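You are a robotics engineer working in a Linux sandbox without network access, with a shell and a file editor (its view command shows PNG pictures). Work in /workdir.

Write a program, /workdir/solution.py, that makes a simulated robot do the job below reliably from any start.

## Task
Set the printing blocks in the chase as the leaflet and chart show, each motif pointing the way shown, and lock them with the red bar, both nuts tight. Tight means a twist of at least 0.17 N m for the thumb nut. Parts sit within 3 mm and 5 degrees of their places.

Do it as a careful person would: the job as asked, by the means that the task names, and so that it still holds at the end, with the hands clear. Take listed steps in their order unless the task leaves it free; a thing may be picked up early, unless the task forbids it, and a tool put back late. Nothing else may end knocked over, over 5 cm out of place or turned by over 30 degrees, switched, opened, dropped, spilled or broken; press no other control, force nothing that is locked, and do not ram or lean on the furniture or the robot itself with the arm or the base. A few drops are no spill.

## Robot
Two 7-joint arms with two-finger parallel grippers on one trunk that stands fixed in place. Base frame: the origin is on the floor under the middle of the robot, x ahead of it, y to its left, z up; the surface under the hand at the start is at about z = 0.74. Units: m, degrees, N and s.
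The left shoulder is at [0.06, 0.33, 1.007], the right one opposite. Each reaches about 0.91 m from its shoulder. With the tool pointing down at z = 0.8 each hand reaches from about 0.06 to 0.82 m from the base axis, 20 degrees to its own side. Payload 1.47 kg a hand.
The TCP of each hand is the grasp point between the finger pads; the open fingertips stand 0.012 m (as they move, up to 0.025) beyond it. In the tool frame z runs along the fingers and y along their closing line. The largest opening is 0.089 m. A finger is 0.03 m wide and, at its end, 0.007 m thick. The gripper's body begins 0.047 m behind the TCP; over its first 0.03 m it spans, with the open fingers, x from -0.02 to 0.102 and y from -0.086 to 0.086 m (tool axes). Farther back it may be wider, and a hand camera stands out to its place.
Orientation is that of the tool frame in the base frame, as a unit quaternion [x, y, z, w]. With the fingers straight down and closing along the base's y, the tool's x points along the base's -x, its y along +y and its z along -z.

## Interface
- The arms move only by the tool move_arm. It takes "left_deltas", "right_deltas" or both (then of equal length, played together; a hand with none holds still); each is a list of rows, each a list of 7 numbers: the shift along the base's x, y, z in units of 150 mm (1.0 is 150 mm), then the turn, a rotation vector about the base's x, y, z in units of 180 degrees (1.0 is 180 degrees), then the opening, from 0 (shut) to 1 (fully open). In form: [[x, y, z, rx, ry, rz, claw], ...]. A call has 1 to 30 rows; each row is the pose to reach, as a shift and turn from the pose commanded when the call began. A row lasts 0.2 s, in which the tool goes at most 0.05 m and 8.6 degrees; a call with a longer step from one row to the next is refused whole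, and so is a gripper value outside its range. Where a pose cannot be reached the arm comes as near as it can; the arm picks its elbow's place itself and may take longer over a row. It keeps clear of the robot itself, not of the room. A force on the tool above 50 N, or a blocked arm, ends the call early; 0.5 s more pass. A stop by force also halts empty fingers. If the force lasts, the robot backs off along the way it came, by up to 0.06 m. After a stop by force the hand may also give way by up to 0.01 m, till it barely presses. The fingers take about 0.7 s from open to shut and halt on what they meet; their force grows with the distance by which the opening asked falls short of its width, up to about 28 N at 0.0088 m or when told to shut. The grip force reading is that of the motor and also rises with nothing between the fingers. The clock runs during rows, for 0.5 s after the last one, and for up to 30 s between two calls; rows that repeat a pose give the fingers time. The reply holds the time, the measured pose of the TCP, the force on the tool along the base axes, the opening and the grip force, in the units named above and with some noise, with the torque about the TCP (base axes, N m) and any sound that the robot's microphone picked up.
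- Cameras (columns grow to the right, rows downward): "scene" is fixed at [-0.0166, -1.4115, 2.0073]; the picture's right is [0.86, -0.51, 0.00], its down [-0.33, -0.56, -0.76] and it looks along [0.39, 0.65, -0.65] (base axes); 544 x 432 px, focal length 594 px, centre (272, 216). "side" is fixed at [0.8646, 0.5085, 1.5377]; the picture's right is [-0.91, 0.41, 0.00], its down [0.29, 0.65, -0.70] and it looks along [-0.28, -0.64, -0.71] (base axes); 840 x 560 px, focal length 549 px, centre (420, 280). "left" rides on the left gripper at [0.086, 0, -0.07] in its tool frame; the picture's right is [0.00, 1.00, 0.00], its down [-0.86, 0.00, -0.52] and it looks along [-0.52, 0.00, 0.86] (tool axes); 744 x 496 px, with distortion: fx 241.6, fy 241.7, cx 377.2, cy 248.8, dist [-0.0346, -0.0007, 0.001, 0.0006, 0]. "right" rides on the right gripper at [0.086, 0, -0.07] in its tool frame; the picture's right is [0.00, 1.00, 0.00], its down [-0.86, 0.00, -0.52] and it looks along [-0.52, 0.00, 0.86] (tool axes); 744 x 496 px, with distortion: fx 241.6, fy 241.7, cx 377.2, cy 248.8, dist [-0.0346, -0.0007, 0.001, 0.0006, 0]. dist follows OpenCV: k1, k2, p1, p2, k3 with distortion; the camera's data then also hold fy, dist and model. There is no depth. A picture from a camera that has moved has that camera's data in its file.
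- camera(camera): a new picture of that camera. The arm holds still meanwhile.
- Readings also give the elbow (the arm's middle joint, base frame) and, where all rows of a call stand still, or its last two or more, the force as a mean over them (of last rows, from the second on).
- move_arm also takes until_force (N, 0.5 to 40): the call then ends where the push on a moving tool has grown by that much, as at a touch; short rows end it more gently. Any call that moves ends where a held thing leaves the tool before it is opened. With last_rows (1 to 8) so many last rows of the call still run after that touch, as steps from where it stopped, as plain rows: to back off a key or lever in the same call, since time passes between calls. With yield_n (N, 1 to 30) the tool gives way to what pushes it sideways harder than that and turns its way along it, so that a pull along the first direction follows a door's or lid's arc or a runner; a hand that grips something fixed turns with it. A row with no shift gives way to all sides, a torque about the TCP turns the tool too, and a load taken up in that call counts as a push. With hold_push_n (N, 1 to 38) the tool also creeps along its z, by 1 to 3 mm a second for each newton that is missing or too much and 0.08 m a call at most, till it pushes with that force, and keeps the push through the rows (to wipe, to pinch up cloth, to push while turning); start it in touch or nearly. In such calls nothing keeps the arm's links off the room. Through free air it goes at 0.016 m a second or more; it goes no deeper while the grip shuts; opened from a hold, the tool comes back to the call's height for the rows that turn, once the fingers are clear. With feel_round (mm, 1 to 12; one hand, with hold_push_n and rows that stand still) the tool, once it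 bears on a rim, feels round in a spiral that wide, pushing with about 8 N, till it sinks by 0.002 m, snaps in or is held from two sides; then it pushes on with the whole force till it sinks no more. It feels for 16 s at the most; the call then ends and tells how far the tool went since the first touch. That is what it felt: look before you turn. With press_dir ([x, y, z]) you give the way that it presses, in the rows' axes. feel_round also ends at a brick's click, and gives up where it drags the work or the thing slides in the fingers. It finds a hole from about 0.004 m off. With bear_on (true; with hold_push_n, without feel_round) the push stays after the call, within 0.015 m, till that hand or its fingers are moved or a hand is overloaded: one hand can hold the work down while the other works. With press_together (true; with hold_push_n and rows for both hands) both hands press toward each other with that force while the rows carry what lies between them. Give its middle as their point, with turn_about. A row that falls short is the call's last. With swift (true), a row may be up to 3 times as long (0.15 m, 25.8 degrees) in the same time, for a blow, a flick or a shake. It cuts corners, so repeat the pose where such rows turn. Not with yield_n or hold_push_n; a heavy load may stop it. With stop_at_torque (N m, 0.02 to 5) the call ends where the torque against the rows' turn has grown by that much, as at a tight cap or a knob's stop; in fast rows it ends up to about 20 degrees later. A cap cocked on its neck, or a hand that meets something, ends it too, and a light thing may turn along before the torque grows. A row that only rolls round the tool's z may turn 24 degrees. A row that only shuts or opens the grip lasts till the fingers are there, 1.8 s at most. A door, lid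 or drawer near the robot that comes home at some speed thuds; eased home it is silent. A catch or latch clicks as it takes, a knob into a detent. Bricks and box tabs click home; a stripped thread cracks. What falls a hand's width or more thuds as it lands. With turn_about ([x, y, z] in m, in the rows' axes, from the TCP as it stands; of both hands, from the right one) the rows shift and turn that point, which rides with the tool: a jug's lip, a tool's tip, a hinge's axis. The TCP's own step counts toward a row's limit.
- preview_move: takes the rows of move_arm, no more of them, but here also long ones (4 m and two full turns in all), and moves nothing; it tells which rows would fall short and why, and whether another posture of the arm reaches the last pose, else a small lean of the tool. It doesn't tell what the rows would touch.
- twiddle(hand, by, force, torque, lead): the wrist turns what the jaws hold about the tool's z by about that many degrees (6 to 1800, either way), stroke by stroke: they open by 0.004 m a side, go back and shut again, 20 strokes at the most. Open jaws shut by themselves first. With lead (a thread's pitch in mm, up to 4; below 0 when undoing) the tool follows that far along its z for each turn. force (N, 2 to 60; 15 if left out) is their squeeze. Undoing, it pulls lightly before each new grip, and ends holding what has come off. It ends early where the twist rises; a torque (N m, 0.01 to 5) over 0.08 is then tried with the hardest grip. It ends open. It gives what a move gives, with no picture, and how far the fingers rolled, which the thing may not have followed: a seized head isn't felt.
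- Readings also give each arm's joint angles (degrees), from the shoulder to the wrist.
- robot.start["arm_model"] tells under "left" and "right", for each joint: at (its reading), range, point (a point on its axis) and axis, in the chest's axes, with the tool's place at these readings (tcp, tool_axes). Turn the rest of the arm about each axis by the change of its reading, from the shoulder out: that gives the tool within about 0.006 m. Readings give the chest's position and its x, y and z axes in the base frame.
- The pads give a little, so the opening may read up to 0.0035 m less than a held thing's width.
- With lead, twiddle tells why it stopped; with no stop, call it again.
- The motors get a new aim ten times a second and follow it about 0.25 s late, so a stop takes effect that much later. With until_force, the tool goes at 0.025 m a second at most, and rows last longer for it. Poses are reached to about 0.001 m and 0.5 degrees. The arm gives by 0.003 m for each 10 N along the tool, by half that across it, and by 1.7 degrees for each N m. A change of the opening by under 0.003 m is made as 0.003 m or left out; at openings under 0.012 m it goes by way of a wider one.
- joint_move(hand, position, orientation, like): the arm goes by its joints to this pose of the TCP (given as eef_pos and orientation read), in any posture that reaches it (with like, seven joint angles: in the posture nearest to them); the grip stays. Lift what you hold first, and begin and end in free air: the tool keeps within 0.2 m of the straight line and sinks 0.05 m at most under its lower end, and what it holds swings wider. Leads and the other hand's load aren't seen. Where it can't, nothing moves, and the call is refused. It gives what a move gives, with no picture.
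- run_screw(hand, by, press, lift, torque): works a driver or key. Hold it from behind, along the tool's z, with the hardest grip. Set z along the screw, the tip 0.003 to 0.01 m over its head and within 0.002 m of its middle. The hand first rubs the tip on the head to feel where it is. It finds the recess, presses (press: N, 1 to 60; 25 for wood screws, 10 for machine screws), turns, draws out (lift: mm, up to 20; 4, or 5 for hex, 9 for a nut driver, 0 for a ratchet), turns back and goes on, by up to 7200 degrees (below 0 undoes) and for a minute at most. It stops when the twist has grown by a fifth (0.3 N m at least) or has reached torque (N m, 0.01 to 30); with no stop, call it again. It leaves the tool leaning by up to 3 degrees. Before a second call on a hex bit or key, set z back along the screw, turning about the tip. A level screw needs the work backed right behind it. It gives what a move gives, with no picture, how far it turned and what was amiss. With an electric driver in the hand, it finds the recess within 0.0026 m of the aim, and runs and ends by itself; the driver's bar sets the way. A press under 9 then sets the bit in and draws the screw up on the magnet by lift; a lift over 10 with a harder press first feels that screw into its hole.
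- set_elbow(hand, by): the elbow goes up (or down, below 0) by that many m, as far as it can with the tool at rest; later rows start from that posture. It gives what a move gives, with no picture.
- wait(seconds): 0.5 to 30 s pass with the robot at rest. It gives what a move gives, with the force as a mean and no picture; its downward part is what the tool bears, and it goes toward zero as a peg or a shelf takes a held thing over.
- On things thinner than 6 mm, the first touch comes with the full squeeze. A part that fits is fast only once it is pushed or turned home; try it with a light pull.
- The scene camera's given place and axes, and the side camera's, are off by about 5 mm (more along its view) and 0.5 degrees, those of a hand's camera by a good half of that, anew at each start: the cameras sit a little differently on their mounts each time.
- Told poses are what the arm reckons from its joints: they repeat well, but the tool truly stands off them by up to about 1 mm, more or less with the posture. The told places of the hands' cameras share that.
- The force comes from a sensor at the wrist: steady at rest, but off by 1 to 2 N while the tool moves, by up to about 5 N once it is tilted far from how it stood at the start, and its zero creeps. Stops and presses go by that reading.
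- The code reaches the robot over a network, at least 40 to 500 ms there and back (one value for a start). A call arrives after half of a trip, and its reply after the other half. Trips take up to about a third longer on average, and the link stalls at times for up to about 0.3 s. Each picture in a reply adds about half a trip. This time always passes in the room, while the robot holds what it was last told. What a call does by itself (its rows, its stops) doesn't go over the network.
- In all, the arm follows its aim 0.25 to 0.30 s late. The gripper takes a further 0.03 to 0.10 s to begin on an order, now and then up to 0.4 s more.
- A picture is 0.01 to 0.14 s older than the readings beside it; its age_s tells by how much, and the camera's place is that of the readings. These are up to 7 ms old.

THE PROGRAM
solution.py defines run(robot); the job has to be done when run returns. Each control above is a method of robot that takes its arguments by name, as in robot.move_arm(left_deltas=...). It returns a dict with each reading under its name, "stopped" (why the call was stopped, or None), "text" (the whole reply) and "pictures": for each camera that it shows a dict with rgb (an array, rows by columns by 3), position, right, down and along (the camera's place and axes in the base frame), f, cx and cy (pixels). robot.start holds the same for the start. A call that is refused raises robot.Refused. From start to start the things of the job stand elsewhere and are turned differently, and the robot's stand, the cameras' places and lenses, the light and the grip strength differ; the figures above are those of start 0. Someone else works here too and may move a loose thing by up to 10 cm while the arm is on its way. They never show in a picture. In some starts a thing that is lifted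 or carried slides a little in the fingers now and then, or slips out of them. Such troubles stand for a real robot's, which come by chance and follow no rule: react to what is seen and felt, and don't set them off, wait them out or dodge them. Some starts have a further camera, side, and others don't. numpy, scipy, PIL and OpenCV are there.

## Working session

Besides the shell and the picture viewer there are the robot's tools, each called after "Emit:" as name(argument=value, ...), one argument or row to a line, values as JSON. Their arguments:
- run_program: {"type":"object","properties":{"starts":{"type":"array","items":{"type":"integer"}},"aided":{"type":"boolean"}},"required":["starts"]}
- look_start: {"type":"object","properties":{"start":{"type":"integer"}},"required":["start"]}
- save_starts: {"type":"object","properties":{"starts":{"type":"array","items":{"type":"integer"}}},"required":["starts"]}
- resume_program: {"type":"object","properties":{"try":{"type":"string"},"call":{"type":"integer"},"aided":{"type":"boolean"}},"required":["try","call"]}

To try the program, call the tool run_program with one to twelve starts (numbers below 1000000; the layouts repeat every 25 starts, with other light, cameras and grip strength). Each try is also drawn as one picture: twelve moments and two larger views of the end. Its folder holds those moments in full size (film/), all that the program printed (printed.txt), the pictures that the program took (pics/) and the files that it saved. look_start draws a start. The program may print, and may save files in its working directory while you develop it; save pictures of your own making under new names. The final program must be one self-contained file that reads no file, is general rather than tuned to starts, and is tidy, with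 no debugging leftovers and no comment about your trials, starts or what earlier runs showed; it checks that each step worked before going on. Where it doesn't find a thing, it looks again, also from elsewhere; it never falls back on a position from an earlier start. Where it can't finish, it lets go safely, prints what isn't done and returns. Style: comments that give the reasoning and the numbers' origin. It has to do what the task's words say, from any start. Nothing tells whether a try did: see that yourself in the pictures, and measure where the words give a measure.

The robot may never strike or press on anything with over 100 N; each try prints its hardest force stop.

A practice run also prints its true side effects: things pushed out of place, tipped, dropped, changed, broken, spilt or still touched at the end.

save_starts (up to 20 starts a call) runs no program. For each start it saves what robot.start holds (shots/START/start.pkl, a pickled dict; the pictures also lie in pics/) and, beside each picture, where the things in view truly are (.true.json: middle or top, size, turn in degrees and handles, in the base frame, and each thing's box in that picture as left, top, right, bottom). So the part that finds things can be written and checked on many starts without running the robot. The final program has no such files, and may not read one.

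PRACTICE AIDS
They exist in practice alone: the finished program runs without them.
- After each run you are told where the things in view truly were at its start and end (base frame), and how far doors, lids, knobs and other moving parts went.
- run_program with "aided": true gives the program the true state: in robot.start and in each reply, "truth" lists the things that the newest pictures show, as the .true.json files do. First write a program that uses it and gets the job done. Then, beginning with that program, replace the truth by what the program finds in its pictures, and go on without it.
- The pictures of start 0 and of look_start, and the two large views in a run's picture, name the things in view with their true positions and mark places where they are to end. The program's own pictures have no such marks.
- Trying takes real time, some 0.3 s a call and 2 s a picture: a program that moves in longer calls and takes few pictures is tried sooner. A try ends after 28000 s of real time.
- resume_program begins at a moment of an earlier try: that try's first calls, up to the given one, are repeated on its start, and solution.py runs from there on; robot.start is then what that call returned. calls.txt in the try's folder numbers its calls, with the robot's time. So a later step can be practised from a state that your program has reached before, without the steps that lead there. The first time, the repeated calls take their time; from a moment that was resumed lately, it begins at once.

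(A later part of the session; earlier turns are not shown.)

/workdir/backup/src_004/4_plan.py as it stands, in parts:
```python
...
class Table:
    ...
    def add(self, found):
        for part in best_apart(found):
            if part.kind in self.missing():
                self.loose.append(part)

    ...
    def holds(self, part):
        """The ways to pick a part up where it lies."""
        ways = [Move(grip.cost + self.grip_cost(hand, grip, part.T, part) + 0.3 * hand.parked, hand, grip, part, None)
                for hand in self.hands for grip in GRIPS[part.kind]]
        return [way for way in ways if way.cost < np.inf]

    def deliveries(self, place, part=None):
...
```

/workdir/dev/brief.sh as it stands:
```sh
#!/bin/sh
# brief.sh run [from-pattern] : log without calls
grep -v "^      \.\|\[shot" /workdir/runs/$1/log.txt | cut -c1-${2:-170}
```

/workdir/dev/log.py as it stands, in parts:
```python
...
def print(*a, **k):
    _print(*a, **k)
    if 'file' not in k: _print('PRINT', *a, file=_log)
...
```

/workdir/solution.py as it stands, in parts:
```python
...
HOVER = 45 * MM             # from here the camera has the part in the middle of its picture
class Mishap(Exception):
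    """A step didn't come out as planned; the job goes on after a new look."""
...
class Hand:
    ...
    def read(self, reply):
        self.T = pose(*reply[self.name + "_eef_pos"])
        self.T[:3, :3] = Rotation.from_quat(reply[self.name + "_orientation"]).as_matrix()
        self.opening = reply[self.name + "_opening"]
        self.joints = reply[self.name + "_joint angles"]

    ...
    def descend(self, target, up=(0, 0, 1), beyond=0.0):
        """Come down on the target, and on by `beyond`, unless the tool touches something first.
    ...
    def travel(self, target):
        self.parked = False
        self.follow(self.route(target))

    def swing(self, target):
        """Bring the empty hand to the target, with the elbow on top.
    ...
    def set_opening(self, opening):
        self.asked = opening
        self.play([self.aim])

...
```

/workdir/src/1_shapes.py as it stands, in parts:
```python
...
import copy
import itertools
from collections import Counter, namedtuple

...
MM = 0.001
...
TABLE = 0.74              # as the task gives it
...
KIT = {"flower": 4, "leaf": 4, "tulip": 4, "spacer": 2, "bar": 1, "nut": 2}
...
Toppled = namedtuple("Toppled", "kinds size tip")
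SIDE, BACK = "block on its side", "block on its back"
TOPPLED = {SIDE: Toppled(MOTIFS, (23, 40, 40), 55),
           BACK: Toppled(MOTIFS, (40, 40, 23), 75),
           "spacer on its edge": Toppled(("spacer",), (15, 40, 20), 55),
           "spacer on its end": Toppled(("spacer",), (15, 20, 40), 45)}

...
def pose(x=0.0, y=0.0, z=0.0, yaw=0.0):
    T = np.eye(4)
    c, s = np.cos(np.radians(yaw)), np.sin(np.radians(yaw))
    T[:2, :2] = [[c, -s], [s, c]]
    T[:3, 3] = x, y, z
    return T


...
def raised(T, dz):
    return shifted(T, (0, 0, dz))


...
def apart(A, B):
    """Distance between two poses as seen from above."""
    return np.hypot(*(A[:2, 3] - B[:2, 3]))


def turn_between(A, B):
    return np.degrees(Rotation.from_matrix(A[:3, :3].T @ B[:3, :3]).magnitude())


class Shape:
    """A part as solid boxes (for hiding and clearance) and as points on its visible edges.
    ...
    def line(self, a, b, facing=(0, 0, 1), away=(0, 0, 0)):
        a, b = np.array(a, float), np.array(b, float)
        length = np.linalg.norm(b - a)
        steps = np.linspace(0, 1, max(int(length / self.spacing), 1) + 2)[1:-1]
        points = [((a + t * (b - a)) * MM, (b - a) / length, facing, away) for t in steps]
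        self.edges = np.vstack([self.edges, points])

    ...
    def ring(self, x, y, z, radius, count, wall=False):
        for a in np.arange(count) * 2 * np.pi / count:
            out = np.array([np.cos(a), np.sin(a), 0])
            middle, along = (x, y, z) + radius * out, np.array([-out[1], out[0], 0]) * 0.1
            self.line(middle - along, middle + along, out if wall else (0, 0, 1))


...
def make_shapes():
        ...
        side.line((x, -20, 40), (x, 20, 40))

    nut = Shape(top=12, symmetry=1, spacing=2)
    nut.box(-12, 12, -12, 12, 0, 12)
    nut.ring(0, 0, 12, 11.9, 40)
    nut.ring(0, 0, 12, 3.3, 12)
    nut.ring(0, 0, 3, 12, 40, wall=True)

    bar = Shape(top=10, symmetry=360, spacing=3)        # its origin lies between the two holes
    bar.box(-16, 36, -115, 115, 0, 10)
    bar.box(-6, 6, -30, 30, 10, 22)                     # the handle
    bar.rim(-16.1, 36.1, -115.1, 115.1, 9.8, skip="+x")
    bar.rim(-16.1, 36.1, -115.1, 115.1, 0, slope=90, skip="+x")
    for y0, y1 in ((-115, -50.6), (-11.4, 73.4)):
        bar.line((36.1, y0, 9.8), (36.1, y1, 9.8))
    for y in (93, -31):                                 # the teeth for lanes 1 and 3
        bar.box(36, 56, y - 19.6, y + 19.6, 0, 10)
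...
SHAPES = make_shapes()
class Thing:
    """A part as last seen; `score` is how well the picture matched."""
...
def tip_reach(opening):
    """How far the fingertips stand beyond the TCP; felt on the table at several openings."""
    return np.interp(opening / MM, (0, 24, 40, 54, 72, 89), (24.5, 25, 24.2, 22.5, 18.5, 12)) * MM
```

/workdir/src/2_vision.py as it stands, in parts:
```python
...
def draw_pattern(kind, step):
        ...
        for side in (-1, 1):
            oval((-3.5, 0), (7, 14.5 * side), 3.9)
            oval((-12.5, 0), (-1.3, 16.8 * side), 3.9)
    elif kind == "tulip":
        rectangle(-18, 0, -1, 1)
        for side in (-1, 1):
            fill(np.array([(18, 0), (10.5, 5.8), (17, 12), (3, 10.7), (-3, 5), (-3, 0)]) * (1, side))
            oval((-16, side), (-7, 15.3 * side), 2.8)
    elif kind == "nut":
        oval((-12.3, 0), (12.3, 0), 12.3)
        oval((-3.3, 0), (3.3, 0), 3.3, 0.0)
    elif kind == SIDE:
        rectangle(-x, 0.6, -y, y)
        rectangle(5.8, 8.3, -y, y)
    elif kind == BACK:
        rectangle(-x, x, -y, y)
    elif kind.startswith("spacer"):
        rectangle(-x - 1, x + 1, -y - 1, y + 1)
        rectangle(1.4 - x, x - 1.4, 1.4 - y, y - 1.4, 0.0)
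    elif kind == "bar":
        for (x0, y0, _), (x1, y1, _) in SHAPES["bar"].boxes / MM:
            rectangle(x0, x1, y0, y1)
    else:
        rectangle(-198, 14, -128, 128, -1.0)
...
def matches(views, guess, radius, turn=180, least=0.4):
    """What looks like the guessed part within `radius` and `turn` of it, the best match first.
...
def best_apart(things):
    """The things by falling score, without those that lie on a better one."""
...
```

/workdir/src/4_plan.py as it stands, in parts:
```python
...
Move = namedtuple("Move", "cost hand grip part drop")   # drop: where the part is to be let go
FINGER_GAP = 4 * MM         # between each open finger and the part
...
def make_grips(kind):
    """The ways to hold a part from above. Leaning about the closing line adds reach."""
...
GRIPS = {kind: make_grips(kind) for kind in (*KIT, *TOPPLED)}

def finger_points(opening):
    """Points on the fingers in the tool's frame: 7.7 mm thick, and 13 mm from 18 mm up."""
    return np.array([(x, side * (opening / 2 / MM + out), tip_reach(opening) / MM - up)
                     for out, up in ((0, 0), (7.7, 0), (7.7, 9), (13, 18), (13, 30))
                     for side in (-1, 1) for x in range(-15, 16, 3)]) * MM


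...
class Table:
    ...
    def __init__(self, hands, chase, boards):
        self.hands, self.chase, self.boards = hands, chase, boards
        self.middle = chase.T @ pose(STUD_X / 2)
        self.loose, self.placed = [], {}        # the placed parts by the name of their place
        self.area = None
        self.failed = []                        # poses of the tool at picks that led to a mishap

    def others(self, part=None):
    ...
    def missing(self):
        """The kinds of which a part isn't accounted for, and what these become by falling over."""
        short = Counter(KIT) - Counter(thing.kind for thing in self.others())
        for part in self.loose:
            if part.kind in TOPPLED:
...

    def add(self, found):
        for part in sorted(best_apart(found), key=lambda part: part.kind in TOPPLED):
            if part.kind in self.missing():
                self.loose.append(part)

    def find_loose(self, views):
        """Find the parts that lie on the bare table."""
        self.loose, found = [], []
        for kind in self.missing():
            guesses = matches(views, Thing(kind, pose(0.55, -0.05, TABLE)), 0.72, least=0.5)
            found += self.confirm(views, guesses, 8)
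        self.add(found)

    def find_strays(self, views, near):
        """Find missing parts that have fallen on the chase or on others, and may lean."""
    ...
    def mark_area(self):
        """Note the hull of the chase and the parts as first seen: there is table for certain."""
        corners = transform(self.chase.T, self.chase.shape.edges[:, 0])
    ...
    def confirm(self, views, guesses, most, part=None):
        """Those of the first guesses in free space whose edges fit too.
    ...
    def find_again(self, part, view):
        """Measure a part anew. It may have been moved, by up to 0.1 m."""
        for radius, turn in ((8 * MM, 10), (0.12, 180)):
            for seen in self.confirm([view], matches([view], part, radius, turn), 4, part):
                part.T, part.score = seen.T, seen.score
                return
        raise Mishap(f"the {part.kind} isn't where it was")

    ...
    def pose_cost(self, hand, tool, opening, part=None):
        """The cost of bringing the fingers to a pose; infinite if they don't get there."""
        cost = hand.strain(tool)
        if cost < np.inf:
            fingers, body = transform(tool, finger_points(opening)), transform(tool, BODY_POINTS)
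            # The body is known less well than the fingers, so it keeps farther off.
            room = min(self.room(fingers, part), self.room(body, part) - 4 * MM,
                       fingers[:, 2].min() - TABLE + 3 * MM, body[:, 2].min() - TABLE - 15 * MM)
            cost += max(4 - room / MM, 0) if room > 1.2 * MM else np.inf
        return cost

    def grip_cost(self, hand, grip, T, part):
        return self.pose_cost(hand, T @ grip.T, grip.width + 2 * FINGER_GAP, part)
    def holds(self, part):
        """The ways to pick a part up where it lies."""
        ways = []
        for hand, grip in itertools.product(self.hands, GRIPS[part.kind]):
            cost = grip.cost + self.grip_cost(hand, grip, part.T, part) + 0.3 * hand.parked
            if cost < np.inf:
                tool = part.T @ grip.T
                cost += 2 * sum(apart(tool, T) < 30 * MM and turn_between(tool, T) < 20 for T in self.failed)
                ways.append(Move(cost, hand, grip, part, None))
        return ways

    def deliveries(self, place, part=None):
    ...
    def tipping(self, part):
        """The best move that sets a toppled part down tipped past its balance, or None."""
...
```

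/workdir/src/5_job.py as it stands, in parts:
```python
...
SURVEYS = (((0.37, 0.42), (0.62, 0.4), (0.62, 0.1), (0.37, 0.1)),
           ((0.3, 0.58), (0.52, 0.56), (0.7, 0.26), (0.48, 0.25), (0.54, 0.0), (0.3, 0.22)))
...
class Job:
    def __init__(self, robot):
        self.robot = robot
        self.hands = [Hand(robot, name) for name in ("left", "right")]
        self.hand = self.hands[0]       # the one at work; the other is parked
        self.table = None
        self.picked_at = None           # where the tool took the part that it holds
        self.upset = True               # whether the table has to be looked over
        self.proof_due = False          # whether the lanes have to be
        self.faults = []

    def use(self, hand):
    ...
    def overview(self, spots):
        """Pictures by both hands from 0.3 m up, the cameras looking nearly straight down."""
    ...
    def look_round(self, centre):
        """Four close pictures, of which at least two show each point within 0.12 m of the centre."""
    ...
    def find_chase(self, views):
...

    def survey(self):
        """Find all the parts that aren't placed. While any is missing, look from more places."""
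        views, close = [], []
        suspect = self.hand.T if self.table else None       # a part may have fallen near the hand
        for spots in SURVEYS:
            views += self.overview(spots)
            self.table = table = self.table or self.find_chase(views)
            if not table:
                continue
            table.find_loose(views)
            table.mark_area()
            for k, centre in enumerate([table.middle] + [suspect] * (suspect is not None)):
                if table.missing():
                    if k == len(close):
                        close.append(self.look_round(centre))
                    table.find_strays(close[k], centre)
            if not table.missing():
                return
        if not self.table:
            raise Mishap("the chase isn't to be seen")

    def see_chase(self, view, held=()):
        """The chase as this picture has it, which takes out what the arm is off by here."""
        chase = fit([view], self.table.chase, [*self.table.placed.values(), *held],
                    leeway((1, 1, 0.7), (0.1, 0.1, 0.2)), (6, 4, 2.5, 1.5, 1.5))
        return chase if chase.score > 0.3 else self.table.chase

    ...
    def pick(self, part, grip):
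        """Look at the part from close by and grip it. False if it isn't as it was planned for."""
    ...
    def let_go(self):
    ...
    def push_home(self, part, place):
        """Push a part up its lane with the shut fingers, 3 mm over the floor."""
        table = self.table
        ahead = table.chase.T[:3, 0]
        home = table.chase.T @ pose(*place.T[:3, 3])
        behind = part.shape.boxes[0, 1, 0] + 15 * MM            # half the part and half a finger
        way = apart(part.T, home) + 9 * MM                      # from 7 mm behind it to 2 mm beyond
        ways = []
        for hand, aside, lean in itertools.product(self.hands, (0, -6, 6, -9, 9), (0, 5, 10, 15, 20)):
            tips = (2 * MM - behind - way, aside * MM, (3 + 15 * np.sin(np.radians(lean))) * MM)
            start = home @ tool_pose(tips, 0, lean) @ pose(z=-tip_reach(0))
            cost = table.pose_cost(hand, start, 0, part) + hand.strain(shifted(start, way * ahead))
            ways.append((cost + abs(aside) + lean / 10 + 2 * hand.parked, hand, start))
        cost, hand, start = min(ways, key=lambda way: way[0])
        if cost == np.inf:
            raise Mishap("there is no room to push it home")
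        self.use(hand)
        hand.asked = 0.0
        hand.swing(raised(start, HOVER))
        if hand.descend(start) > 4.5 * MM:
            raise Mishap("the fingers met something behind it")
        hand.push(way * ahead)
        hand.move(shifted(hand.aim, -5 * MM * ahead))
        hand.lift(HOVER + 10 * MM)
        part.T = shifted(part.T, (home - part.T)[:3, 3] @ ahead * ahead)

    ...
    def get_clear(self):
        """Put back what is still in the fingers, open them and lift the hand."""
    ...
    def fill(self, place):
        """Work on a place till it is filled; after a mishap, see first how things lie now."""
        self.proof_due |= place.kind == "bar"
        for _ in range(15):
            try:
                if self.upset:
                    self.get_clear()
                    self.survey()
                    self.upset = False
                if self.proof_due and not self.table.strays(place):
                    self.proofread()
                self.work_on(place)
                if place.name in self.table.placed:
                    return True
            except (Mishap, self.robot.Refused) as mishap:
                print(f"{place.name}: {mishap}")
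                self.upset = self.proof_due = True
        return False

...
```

```bash
cd /workdir && cp -r src backup/src_006 && python - <<'E'
def sub(path, old, new, count=1):
    s=open(path).read(); assert s.count(old)>=1, (path, old); open(path,'w').write(s.replace(old,new,count))
p='src/1_shapes.py'
sub(p,'''SIDE, BACK = "block on its side", "block on its back"
''','''SIDE, BACK, RIM = "block on its side", "block on its back", "nut on its rim"
''')
sub(p,'''           "spacer on its end": Toppled(("spacer",), (15, 20, 40), 45)}''','''           "spacer on its end": Toppled(("spacer",), (15, 20, 40), 45),
           RIM: Toppled(("nut",), (12, 24, 24), 55)}''')
sub(p,'''    bar = Shape(top=10,''','''    wheel = Shape(top=18, symmetry=180, spacing=2)
    for z in (-6, 6):
        wheel.ring(0, 0, z, 12, 40, wall=True)
    wheel.edges = wheel.edges[..., ::-1]                # its axis goes from z to x
    wheel.edges[:, 0, 2] += 12 * MM
    for y in (-12, 12):
        wheel.line((-6, y, 12), (6, y, 12))
    wheel.boxes, toppled[RIM] = toppled[RIM].boxes, wheel

    bar = Shape(top=10,''')
p='src/2_vision.py'
sub(p,'''    elif kind == BACK:
''','''    elif kind in (BACK, RIM):
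''')
sub(p,'''    if kind == "nut":
        return np.minimum''','''    if kind in ("nut", RIM):
        return np.minimum''')
p='src/4_plan.py'
sub(p,'''    return np.array([(x, side * (opening / 2 / MM + out), tip_reach(opening) / MM - up)
                     for out, up in ((0, 0), (7.7, 0), (7.7, 9), (13, 18), (13, 30))
''','''    profile = [(0, 0), *((np.interp(up, (8, 17), (7.7, 13)), up) for up in (0, 4, 8, 11, 14, 17, 23, 30))]
    return np.array([(x, side * (opening / 2 / MM + out), tip_reach(opening) / MM - up)
                     for out, up in profile
''')
sub(p,'and 13 mm from 18 mm up','and 13 mm from 17 mm up')
sub(p,'''def finger_points(opening):''','''@functools.lru_cache
def finger_points(opening):''')
sub('src/1_shapes.py','import itertools\n','import functools\nimport itertools\n')
sub(p,'''        self.failed = []                        # poses of the tool at picks that led to a mishap
''','''        self.failed = []                        # poses of the tool that have led to a mishap
        self.doubted = []                       # parts that a close look didn't bear out
''')
sub(p,'''    def find_loose(self, views):
        """Find the parts that lie on the bare table."""
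        self.loose, found = [], []
        for kind in self.missing():
            guesses = matches(views, Thing(kind, pose(0.55, -0.05, TABLE)), 0.72, least=0.5)
            found += self.confirm(views, guesses, 8)
        self.add(found)
''','''    def search(self, views, kinds):
        """What looks like these kinds anywhere on the bare table, the likeliest first."""
        found = []
        for kind in kinds:
            guesses = matches(views, Thing(kind, pose(0.55, -0.05, TABLE)), 0.72, least=0.5)
            found += self.confirm(views, guesses, 8)
        return best_apart(part for part in found if not any(
            part.kind == other.kind and apart(part.T, other.T) < 10 * MM for other in self.doubted))

    def find_loose(self, views):
        """Find the parts that stand upright on the bare table."""
        self.loose = []
        self.add(self.search(views, [kind for kind in self.missing() if kind in KIT]))

    def hints(self, views):
        """Yield places where a missing part may have fallen over; it takes a close look to tell."""
        for part in self.search(views, self.missing())[:3]:
            yield part.T
''')
sub(p,'''        for part in sorted(best_apart(found), key=lambda part: part.kind in TOPPLED):
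''','''        for part in best_apart(found):
''')
sub(p,'''        raise Mishap(f"the {part.kind} isn't where it was")''','''        self.doubted.append(part)
        raise Mishap(f"the {part.kind} isn't where it was")''')
sub(p,'''            cost += max(4 - room / MM, 0) if room > 1.2 * MM else np.inf
''','''            cost += max(4 - room / MM, 0) if room > 1.2 * MM else np.inf
            cost += 4 * sum(np.exp(-(apart(tool, T) / (8 * MM)) ** 2 - (turn_between(tool, T) / 20) ** 2)
                            for T in self.failed if apart(tool, T) < 20 * MM)
''')
sub(p,'''        ways = []
        for hand, grip in itertools.product(self.hands, GRIPS[part.kind]):
            cost = grip.cost + self.grip_cost(hand, grip, part.T, part) + 0.3 * hand.parked
            if cost < np.inf:
                tool = part.T @ grip.T
                cost += 2 * sum(apart(tool, T) < 30 * MM and turn_between(tool, T) < 20 for T in self.failed)
                ways.append(Move(cost, hand, grip, part, None))
        return ways
''','''        ways = [Move(grip.cost + self.grip_cost(hand, grip, part.T, part) + 0.3 * hand.parked, hand, grip, part, None)
                for hand in self.hands for grip in GRIPS[part.kind]]
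        return [way for way in ways if way.cost < np.inf]
''')
p='src/5_job.py'
s=open(p).read()
i=s.index('    def survey(self):'); j=s.index('    def see_chase')
s=s[:i]+'''    def survey(self):
        """Find all the parts that aren't placed. While any is missing, look from more places."""
        if self.table and all(apart(self.hand.T, T) > 0.06 for T in self.suspects):
            self.suspects = [self.hand.T, *self.suspects[:2]]
        views = []
        for spots in SURVEYS:
            views += self.overview(spots)
            self.table = table = self.table or self.find_chase(views)
            if table:
                table.find_loose(views)
                table.mark_area()
                for centre in itertools.chain([table.middle], self.suspects, table.hints(views)):
                    if table.missing():
                        table.find_strays(self.look_round(centre), centre)
                if not table.missing():
                    return
        if not self.table:
            raise Mishap("the chase isn't to be seen")

'''+s[j:]
open(p,'w').write(s)
sub(p,'''        self.upset = True               # whether''','''        self.suspects = []              # where the hand was at mishaps: a part may have fallen there
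        self.upset = True               # whether''')
sub(p,'''        """Push a part up its lane with the shut fingers, 3 mm over the floor."""''','''        """Push a part up its lane with the shut fingers, low down if the rails and studs allow."""''')
sub(p,'''        for hand, aside, lean in itertools.product(self.hands, (0, -6, 6, -9, 9), (0, 5, 10, 15, 20)):
            tips = (2 * MM - behind - way, aside * MM, (3 + 15 * np.sin(np.radians(lean))) * MM)
''','''        for hand, aside, lean, up in itertools.product(self.hands, (0, -6, 6, -9, 9), (0, 5, 10, 15, 20), (3, 11)):
            tips = (2 * MM - behind - way, aside * MM, (up + 15 * np.sin(np.radians(lean))) * MM)
''')
sub(p,'''            ways.append((cost + abs(aside) + lean / 10 + 2 * hand.parked, hand, start))''','''            ways.append((cost + abs(aside) / 3 + lean / 10 + up / 8 + 2 * hand.parked, hand, start))''')
sub(p,'''            raise Mishap("the fingers met something behind it")''','''            table.failed.append(start)
            raise Mishap("the fingers met something behind it")''')
sub(p,'''                if place.name in self.table.placed:
                    return True''','''                if place.name in self.table.placed:
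                    self.suspects, self.table.failed, self.table.doubted = [], [], []
                    return True''')
E
sed -i 's/bl side/xx/' /dev/null
cat > dev/topple.py <<'E'

# ---- development only: topple some parts before the job, to exercise the tipping
TOPPLE = dict(what=[('spacer', 1), ('leaf', 2), ('flower', 1), ('nut', 1)])
def _topple(job, kind, times):
    tb = job.table
    part = min((p for p in tb.loose if p.kind == kind), key=lambda p: apart(p.T, pose(0.5, 0)))
    size = np.diff(part.shape.boxes[0], axis=0)[0] / MM
    name = 'test ' + kind
    TOPPLED[name] = Toppled((), tuple(size), 80); SHAPES[name] = part.shape; GRIPS[name] = make_grips(name)
    fake = Thing(name, part.T); tb.loose[tb.loose.index(part)] = fake
    sym = part.shape.symmetry; part.shape.symmetry = max(sym, 90)
    move = tb.tipping(fake); part.shape.symmetry = sym
    tb.loose[tb.loose.index(fake)] = part; del TOPPLED[name]
    if not move: return print('cannot topple', kind)
    job.use(move.hand); hand = job.hand
    job.pick(part, move.grip)
    hand.travel(raised(move.drop @ move.grip.T, HOVER)); hand.descend(move.drop @ move.grip.T, beyond=4 * MM); job.let_go()
    tb.loose.remove(part)
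    centre = pose(*move.drop[:3, 3])
    found = tb.find_strays(job.look_round(centre), centre)
    print('TOPPLED', kind, [(p.kind, round(p.score, 2)) for p in sorted(found, key=lambda p: -p.score)[:3]])
    if times > 1:
        part = tb.loose[-1]; T = part.T @ pose(yaw=180); old = TOPPLED[part.kind]
        fake = Thing(part.kind, T); tb.loose[-1] = fake
        move = tb.tipping(fake); job.use(move.hand); hand = job.hand
        hand.asked = move.grip.width + 2 * FINGER_GAP
        hand.swing(T @ pose(z=HOVER) @ move.grip.T); hand.descend(T @ move.grip.T); hand.set_opening(0)
        hand.travel(raised(move.drop @ move.grip.T, HOVER)); hand.descend(move.drop @ move.grip.T, beyond=4 * MM); job.let_go()
        tb.loose.remove(fake); centre = pose(*move.drop[:3, 3])
        found = tb.find_strays(job.look_round(centre), centre)
        print('TOPPLED again', kind, [(p.kind, round(p.score, 2)) for p in sorted(found, key=lambda p: -p.score)[:3]])
_do = Job.do
def _toppling_do(self):
    self.survey()
    for kind, times in TOPPLE['what']:
        try: _topple(self, kind, times)
        except Exception: print(_tb.format_exc()[-400:]); self.get_clear()
    _do(self)
Job.do = _toppling_do
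E
sed -i 's|^\*) cat|topple) cat src/[1-9]*.py dev/log.py dev/topple.py > solution.py; [ -n "$2" ] \&\& echo "TOPPLE.update($2)" >> solution.py;;\n*) cat|' build.sh
./build.sh topple && python -c "import solution" && rm -f log.txt; python dev/t17.py 020_start32 0,1 ; python dev/t17.py 018_start30 5
```

```text
1607 solution.py
0 loose 15.1s [] ['spacer', 'spacer on its edge', 'spacer on its end']
  true set()
  4.1s *sp(664,-318,763 y-10 t3)0.74 sp(691,-168,754 y0 t3)0.70 sp edge(597,-264,783 y90 t3)0.22 sp edge(646,-136,787 y-89 t1)0.20 sp edge(695,-257,773 y1 t6)0.19 sp edge(622,-136,787 y92 t2)0.16 sp edge(541,-315,758 y-90 t7)0.14
  move 0.1s True 3.7 right sp(664,-318,763 y-10 t3)0.74 w20 tool y-100 t6 -> [ 674. -292.  748.] y90 t4
1 loose 15.2s [] ['spacer', 'spacer on its edge', 'spacer on its end']
  true set()
  4.2s sp(691,-168,754 y0 t4)0.76 *sp(691,-292,755 y-0 t4)0.66 sp edge(598,-264,783 y90 t3)0.23 sp edge(580,-188,778 y90 t4)0.21 sp edge(600,-136,788 y91 t1)0.18 sp edge(594,-211,775 y90 t3)0.18 sp(540,-89,764 y-90 t5)0.15
  move 0.1s True 7.3 right sp(691,-292,755 y-0 t4)0.66 w40 tool y-0 t4 -> [ 685. -292.  748.] y0 t0
5 loose 12.8s [] ['tulip', 'block on its side', 'block on its back']
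  true {'tulip [568  96 768] y66 t90', 'tulip [573 163 760] y62 t90'}
  4.3s *bl side(568,96,767 y66 t1)0.75 *bl side(573,164,760 y61 t3)0.66 bl back(568,159,763 y-13 t32)0.19 bl back(565,164,755 y3 t22)0.14 tu(577,149,760 y-178 t47)0.11 tu(599,78,769 y177 t15)0.10 bl back(562,99,755 y-3 t25)0.09
  move 0.3s False 0.6 left bl side(573,164,760 y61 t3)0.66 w40 tool y61 t2 -> [601. 200. 749.] y0 t50sed: couldn't edit /dev/null: not a regular file
```

Emit:
run_program(
  starts=[36],
  aided=true,
)

```text
start 36: the program ran to its end; ended at 2433 s after 1432 calls; force stops 0; side effects: none; picture: runs/021_start36/film.png
truly, at the start (base frame, m): flower block middle [0.706, 0.155, 0.752], turned 119.0 degrees; leaf block middle [0.798, 0.104, 0.752], turned 35.0 degrees; tulip block middle [0.333, -0.313, 0.752], turned 109.0 degrees; half spacer middle [0.579, 0.163, 0.748], turned 56.0 degrees; tulip block middle [0.559, 0.277, 0.752], turned 49.0 degrees; flower block middle [0.427, -0.232, 0.752], turned 130.0 degrees; leaf block middle [0.679, 0.055, 0.752], turned 157.0 degrees; flower block middle [0.634, -0.487, 0.752], turned 34.0 degrees; leaf block middle [0.708, -0.271, 0.752], turned 69.0 degrees; tulip block middle [0.513, 0.072, 0.752], turned 75.0 degrees; half spacer middle [0.559, -0.275, 0.748], turned 136.0 degrees; tulip block middle [0.782, -0.298, 0.752], turned 152.0 degrees; flower block middle [0.571, -0.366, 0.752], turned 96.0 degrees; leaf block middle [0.757, 0.258, 0.752], turned -15.0 degrees; locking bar middle [0.778, -0.078, 0.751], turned -87.0 degrees; thumb nut middle [0.676, 0.248, 0.746], turned -151.0 degrees
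truly, at the end (base frame, m): flower block middle [0.68, -0.007, 0.76], turned 90.0 degrees; leaf block middle [0.58, -0.193, 0.76], turned 90.0 degrees; tulip block middle [0.6, -0.131, 0.76], turned -90.0 degrees; half spacer middle [0.69, -0.068, 0.755], turned 90.0 degrees; tulip block middle [0.66, -0.069, 0.76], turned 90.0 degrees; flower block middle [0.62, -0.069, 0.76], turned -90.0 degrees; leaf block middle [0.64, -0.007, 0.76], turned -90.0 degrees; flower block middle [0.62, -0.193, 0.76], turned 90.0 degrees; leaf block middle [0.64, -0.13, 0.76], turned -90.0 degrees; tulip block middle [0.6, -0.006, 0.76], turned -90.0 degrees; half spacer middle [0.69, -0.192, 0.756], turned -90.0 degrees; tulip block middle [0.66, -0.193, 0.76], turned 90.0 degrees; flower block middle [0.68, -0.13, 0.76], turned 90.0 degrees; leaf block middle [0.58, -0.069, 0.76], turned 90.0 degrees; locking bar middle [0.543, -0.1, 0.759], turned -90.0 degrees; thumb nut middle [0.522, -0.015, 0.764], turned -104.0 degrees
TOPPLED spacer [('spacer on its edge', np.float64(0.42)), ('spacer', np.float64(0.27)), ('spacer on its edge', np.float64(0.26))]
TOPPLED leaf [('leaf', np.float64(0.9)), ('leaf', np.float64(0.84)), ('block on its side', np.float64(0.55))]
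TOPPLED again leaf [('leaf', np.float64(0.86)), ('leaf', np.float64(0.84)), ('block on its back', np.float64(0.65))]
TOPPLED flower [('block on its side', np.float64(0.52)), ('leaf', np.float64(0.14)), ('block on its back', np.float64(0.09))]
TOPPLED nut [('nut', np.float64(0.81)), ('nut on its rim', np.float64(0.21)), ('nut', np.float64(0.1))]
the left nut: the arm fell short
the left nut: the arm fell short
the right nut: no part for it is within reach
Done.
```

```bash
cd /workdir; dev/brief.sh 021_start36 900 | grep "PRINT\|TRUE\|next_move direct False\|find_strays\|find_loose\|fit .* on its\|held .* on its\|proofread\|= stroke 0.19 True" | sed -E 's/ (fl|le|tu|nu|ba|sp)\([^)]*t0\)[0-9.]+//g; s/np.float64//g; s/block on its //g' | cut -c1-190
```

```text
   = find_loose [] 17.8s
      TRUE half[554 146 750] y146 t90
   = find_strays [] sp edge(553,147,739 t9)0.42 3.7s
PRINT TOPPLED spacer [('spacer on its edge', (0.42)), ('spacer', (0.27)), ('spacer on its edge', (0.26))]
      TRUE half[554 146 750] y146 t90 leaf[631 150 760] y0 t90
   = find_strays [] bl side(632,149,739 t0)0.55 sp edge(553,147,739 t9)0.42 5.0s
PRINT TOPPLED leaf [('leaf', (0.9)), ('leaf', (0.84)), ('side', (0.55))]
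   = find_strays [] bl back(630,125,739 t1)0.65 sp edge(553,147,739 t9)0.42 5.5s
PRINT TOPPLED again leaf [('leaf', (0.86)), ('leaf', (0.84)), ('back', (0.65))]
   = find_strays [] bl side(428,-229,738 t0)0.52 bl back(630,125,739 t1)0.65 sp edge(553,147,739 t9)0.42 4.0s
PRINT TOPPLED flower [('side', (0.52)), ('leaf', (0.14)), ('back', (0.09))]
   = find_strays ['nut', 'nut on its rim'] bl side(428,-229,738 t0)0.52 bl back(630,125,739 t1)0.65 sp edge(553,147,739 t9)0.42 1.8s
PRINT TOPPLED nut [('nut', (0.81)), ('nut on its rim', (0.21)), ('nut', (0.1))]
   = find_loose ['flower', 'leaf', 'spacer', 'side', 'back', 'spacer on its edge', 'spacer on its end'] 17.0s
   = find_strays ['flower', 'leaf', 'spacer', 'side', 'back', 'spacer on its edge', 'spacer on its end'] 11.1s
   = find_strays ['leaf', 'spacer', 'side', 'back', 'spacer on its edge', 'spacer on its end'] bl side(427,-230,738 t2)0.53 8.3s
   = find_strays [] sp edge(555,145,739 t1)0.42 bl back(630,125,739 t2)0.73 bl side(427,-230,738 t2)0.53 9.4s
   = next_move direct False cost 0.5 left spacer on its edge(554.8 145.4 739.4 y-33.9 t1.0) lean 5 width 40 drop (568.2 150.0 750.5 y0.0 t55.0) 0.6s
      fit spacer on its edge [52] pre 0.74 score 0.58 (553.9 145.0 740.3 y-34.0 t5.5) d [-0.5  0.7  0.9] [ 0.9  4.6 -0.2]
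      held spacer on its edge [53] 0.70 a-0.8 z-2.3 c0.3 
   = find_loose ['flower', 'leaf', 'side', 'back'] 17.9s
   = find_strays ['flower', 'leaf', 'side', 'back'] 7.1s
   = find_strays ['leaf', 'side', 'back'] bl back(630,125,739 t2)0.66 5.7s
   = find_strays [] bl side(427,-230,738 t3)0.52 bl back(630,125,739 t2)0.66 4.4s
   = next_move direct False cost 1.9 left back(629.6 124.6 739.3 y-0.6 t1.7) lean 15 width 40 drop (646.1 125.0 759.3 y0.0 t75.0) 0.3s
      fit back [74] pre 0.86 score 0.75 (628.2 124.7 738.9 y-0.2 t1.0) d [-2.8  0.1 -0.4] [1.4 2.4 0.4]
      TRUE half[554 151 747] y176 t180 flower[ 429 -230  760] y120 t90 thumb[ 465 -300  746] y-12 t180
      held back [75] 0.74 a-0.3 z-1.4 c-0.1 
      TRUE half[554 151 747] y176 t180 flower[ 429 -230  760] y120 t90 leaf[629 127 760] y0 t90 thumb[ 465 -300  746] y-12 t180
   = find_loose ['flower', 'leaf', 'side', 'back'] 18.2s
   = find_strays ['flower', 'leaf', 'side', 'back'] 7.4s
   = find_strays ['leaf', 'side', 'back'] bl side(631,126,739 t2)0.68 6.4s
   = find_strays ['leaf', 'side', 'back'] bl side(631,126,739 t2)0.68 4.2s
   = find_strays [] bl side(427,-231,738 t2)0.53 bl side(631,126,739 t2)0.68 4.7s
   = next_move direct False cost 0.8 left side(630.9 125.6 739.0 y0.0 t2.0) lean 5 width 40 drop (651.4 125.0 749.4 y0.0 t55.0) 0.3s
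      fit side [100] pre 0.89 score 0.64 (630.1 125.2 738.4 y0.4 t3.7) d [ 0.7 -0.4 -0.6] [-1.  -1.7  0.4]
      TRUE half[554 151 747] y176 t180 flower[ 429 -230  760] y120 t90 thumb[ 465 -300  746] y-12 t180
      held side [101] 0.86 a1.1 z-2.4 c0.1 
   = find_loose ['flower', 'tulip', 'side', 'back'] 18.1s
   = find_strays ['flower', 'tulip', 'side', 'back'] 6.4s
   = find_strays ['flower', 'tulip', 'side', 'back'] 5.5s
   = find_strays ['flower', 'tulip', 'side', 'back'] 5.4s
   = find_strays ['tulip', 'side', 'back'] bl side(427,-231,738 t2)0.52 5.5s
   = find_loose ['flower', 'side', 'back'] 35.6s
   = find_strays ['flower', 'side', 'back'] 3.7s
   = find_strays ['flower', 'side', 'back'] 3.1s
   = find_strays ['flower', 'side', 'back'] 3.1s
   = find_strays [] bl side(427,-230,738 t2)0.50 3.7s
   = next_move direct False cost 2.2 right side(427.4 -230.3 738.0 y119.8 t2.4) lean 5 width 40 drop (447.8 -213.2 749.4 y-30.0 t55.0) 0.2s
      fit side [154] pre 0.84 score 0.55 (428.5 -229.8 737.1 y119.8 t2.8) d [-0.2  0.3 -0.8] [-0.9 -0.4 -0.1]
      TRUE half[554 151 747] y176 t180 thumb[ 465 -300  746] y-12 t180
      held side [155] 0.80 a0.5 z-2.0 c0.1 
   = find_loose [] 17.6s
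      TRUE thumb[ 465 -300  746] y-12 t180
      TRUE half[690 -68 755] y180 t180 thumb[ 465 -300  746] y-12 t180
  proofread
      TRUE half[690 -68 755] y180 t180
PRINT the left nut: the arm fell short
      TRUE half[690 -68 755] y180 t180 thumb[522 -15 765] y38 t180
   = find_loose ['nut', 'nut on its rim'] 1.8s
   = find_strays ['nut', 'nut on its rim'] 2.1s
   = find_strays ['nut', 'nut on its rim'] 1.6s
   = find_loose ['nut', 'nut on its rim'] 4.7s
   = find_strays ['nut', 'nut on its rim'] 2.1s
   = find_strays ['nut', 'nut on its rim'] 1.7s
  proofread
      TRUE half[690 -68 755] y180 t180 thumb[522 -15 765] y50 t180
PRINT the left nut: the arm fell short
   = find_loose ['nut', 'nut on its rim'] 1.8s
   = find_strays ['nut', 'nut on its rim'] 2.2s
   = find_strays ['nut', 'nut on its rim'] 1.8s
   = find_loose ['nut', 'nut on its rim'] 4.4s
   = find_strays ['nut', 'nut on its rim'] 2.2s
   = find_strays ['nut', 'nut on its rim'] 1.6s
  proofread
      TRUE half[690 -68 755] y180 t180 thumb[522 -15 765] y51 t180
      TRUE half[690 -68 755] y180 t180 thumb[522 -15 765] y52 t180
   = stroke 0.19 True 0.0s
   = stroke 0.19 True 0.0s
      TRUE half[690 -68 755] y180 t180 thumb[522 -15 764] y-14 t180
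PRINT the right nut: no part for it is within reach
   = find_loose ['nut', 'nut on its rim']  1.8s
   = find_strays [] nu(522,-15,766 t1)0.73 2.0s
  proofread
   = stroke 0.19 True 0.0s
   = stroke 0.19 True 0.0s
PRINT Done. 
```

```bash
cd /workdir && n=$(grep -n "arm fell short" runs/021_start36/log.txt | head -1 | cut -d: -f1); sed -n "$((n-14)),${n}p" runs/021_start36/log.txt | cut -c1-330;  n=$(grep -n "arm fell short" runs/021_start36/log.txt | tail -1 | cut -d: -f1); sed -n "$((n-6)),${n}p" runs/021_start36/log.txt | cut -c1-330
```

```text
      .959 1713s move r [524.3 -16.6 785.0] h-45.7 o24.4 g24 F [5.2, -2.6, -0.5] tz0.040 [ 57  34 -25 106  19  44  67] e1.23  
      .960 1714s move r [524.3 -16.6 785.0] h-45.8 o33.6 g0 F [-0.1, 0.2, -0.5] tz0.020 [ 57  34 -25 106  19  44  67] e1.23  
   = stroke 0.19 False 0.0s
      .961 1717s move r [519.6 -12.2 784.6] h114.4 o33.6 g0 F [0.0, 0.1, -0.5] tz0.020 [ 29  31   6 107  -5  42 -76] e1.23  
      .962 1718s move r [521.0 -11.4 785.0] h114.3 o24.8 g25 F [3.6, 2.0, -0.5] tz0.010 [ 29  31   6 107  -5  42 -76] e1.23  
      .963 1720s move r [524.4 -16.9 784.7] h-45.9 o24.4 g25 F [9.7, -2.5, -0.4] tz0.010 [ 56  33 -24 107  18  43  68] e1.23  
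      .964 1722s move r [524.5 -16.9 784.7] h-46.2 o33.6 g0 F [0.2, 0.2, -0.4] tz0.010 [ 56  33 -24 107  18  43  68] e1.23  
   = stroke 0.19 False 0.0s
      .965 1724s move r [518.0 -12.0 784.3] h114.5 o33.6 g0 F [-0.2, -0.3, -0.3] tz0.010 [ 28  31   7 107  -6  42 -76] e1.23  
      .966 1725s move r [520.6 -11.0 785.1] h114.5 o24.4 g25 F [5.0, 2.9, -0.4] tz0.020 [ 28  31   7 107  -6  42 -76] e1.23  
      .967 1727s move r [524.8 -17.6 785.1] h-45.9 o24.4 g25 F [9.0, -4.7, -0.6] tz0.000 [ 55  33 -23 107  17  43  69] e1.23  
      .968 1728s move r [524.9 -17.6 785.1] h-45.9 o33.6 g0 F [0.1, -0.2, -0.6] tz0.000 [ 55  33 -23 107  17  43  69] e1.23  
   = stroke 0.19 False 0.0s
      .969 1731s move r [515.6 -9.2 783.6] h114.7 o33.6 g0 F [0.0, 0.1, -0.5] tz0.000 [ 28  31   8 108  -7  41 -75] e1.23  
PRINT the left nut: the arm fell short
      fit chase [258] pre 0.48 score 0.64 (699.9 -99.3 738.6 y-0.1 t0.0) d [-1.7  1.4 -1.4] [-0.   0.   0.2]
      .1109 1931s move r [521.9 -14.8 804.5] h39.9 o24.4 g25 F [-0.1, -0.2, -0.5] tz0.010 [ 16  24  18 119 -13  26   3] e1.25 uf stopped in row 15 (right hand): the force on the tool changed by as much as was asked; the commanded pose now lies on the row's line, as far along as the tool got
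   = descend 4.4 0.0s
      .1110 1948s move r [511.5 -15.5 801.4] h39.9 o24.4 g25 F [0.3, 5.1, 5.8] tz0.060 [ 16  23  18 122 -13  24   3] e1.26  the right tool went since the first touch: [-0.0103, -0.0002, -0.0032]
      .1111 1950s move r [511.2 -15.8 801.3] h39.9 o32.8 g0 F [0.2, 0.3, -0.5] tz0.020 [ 16  23  18 122 -13  24   3] e1.26  
      .1112 1952s move r [510.9 -20.1 841.3] h39.5 o32.8 g0 F [0.1, 0.5, -0.6] tz0.010 [ 15  18  20 121 -10  30   1] e1.27  
PRINT the left nut: the arm fell short
```

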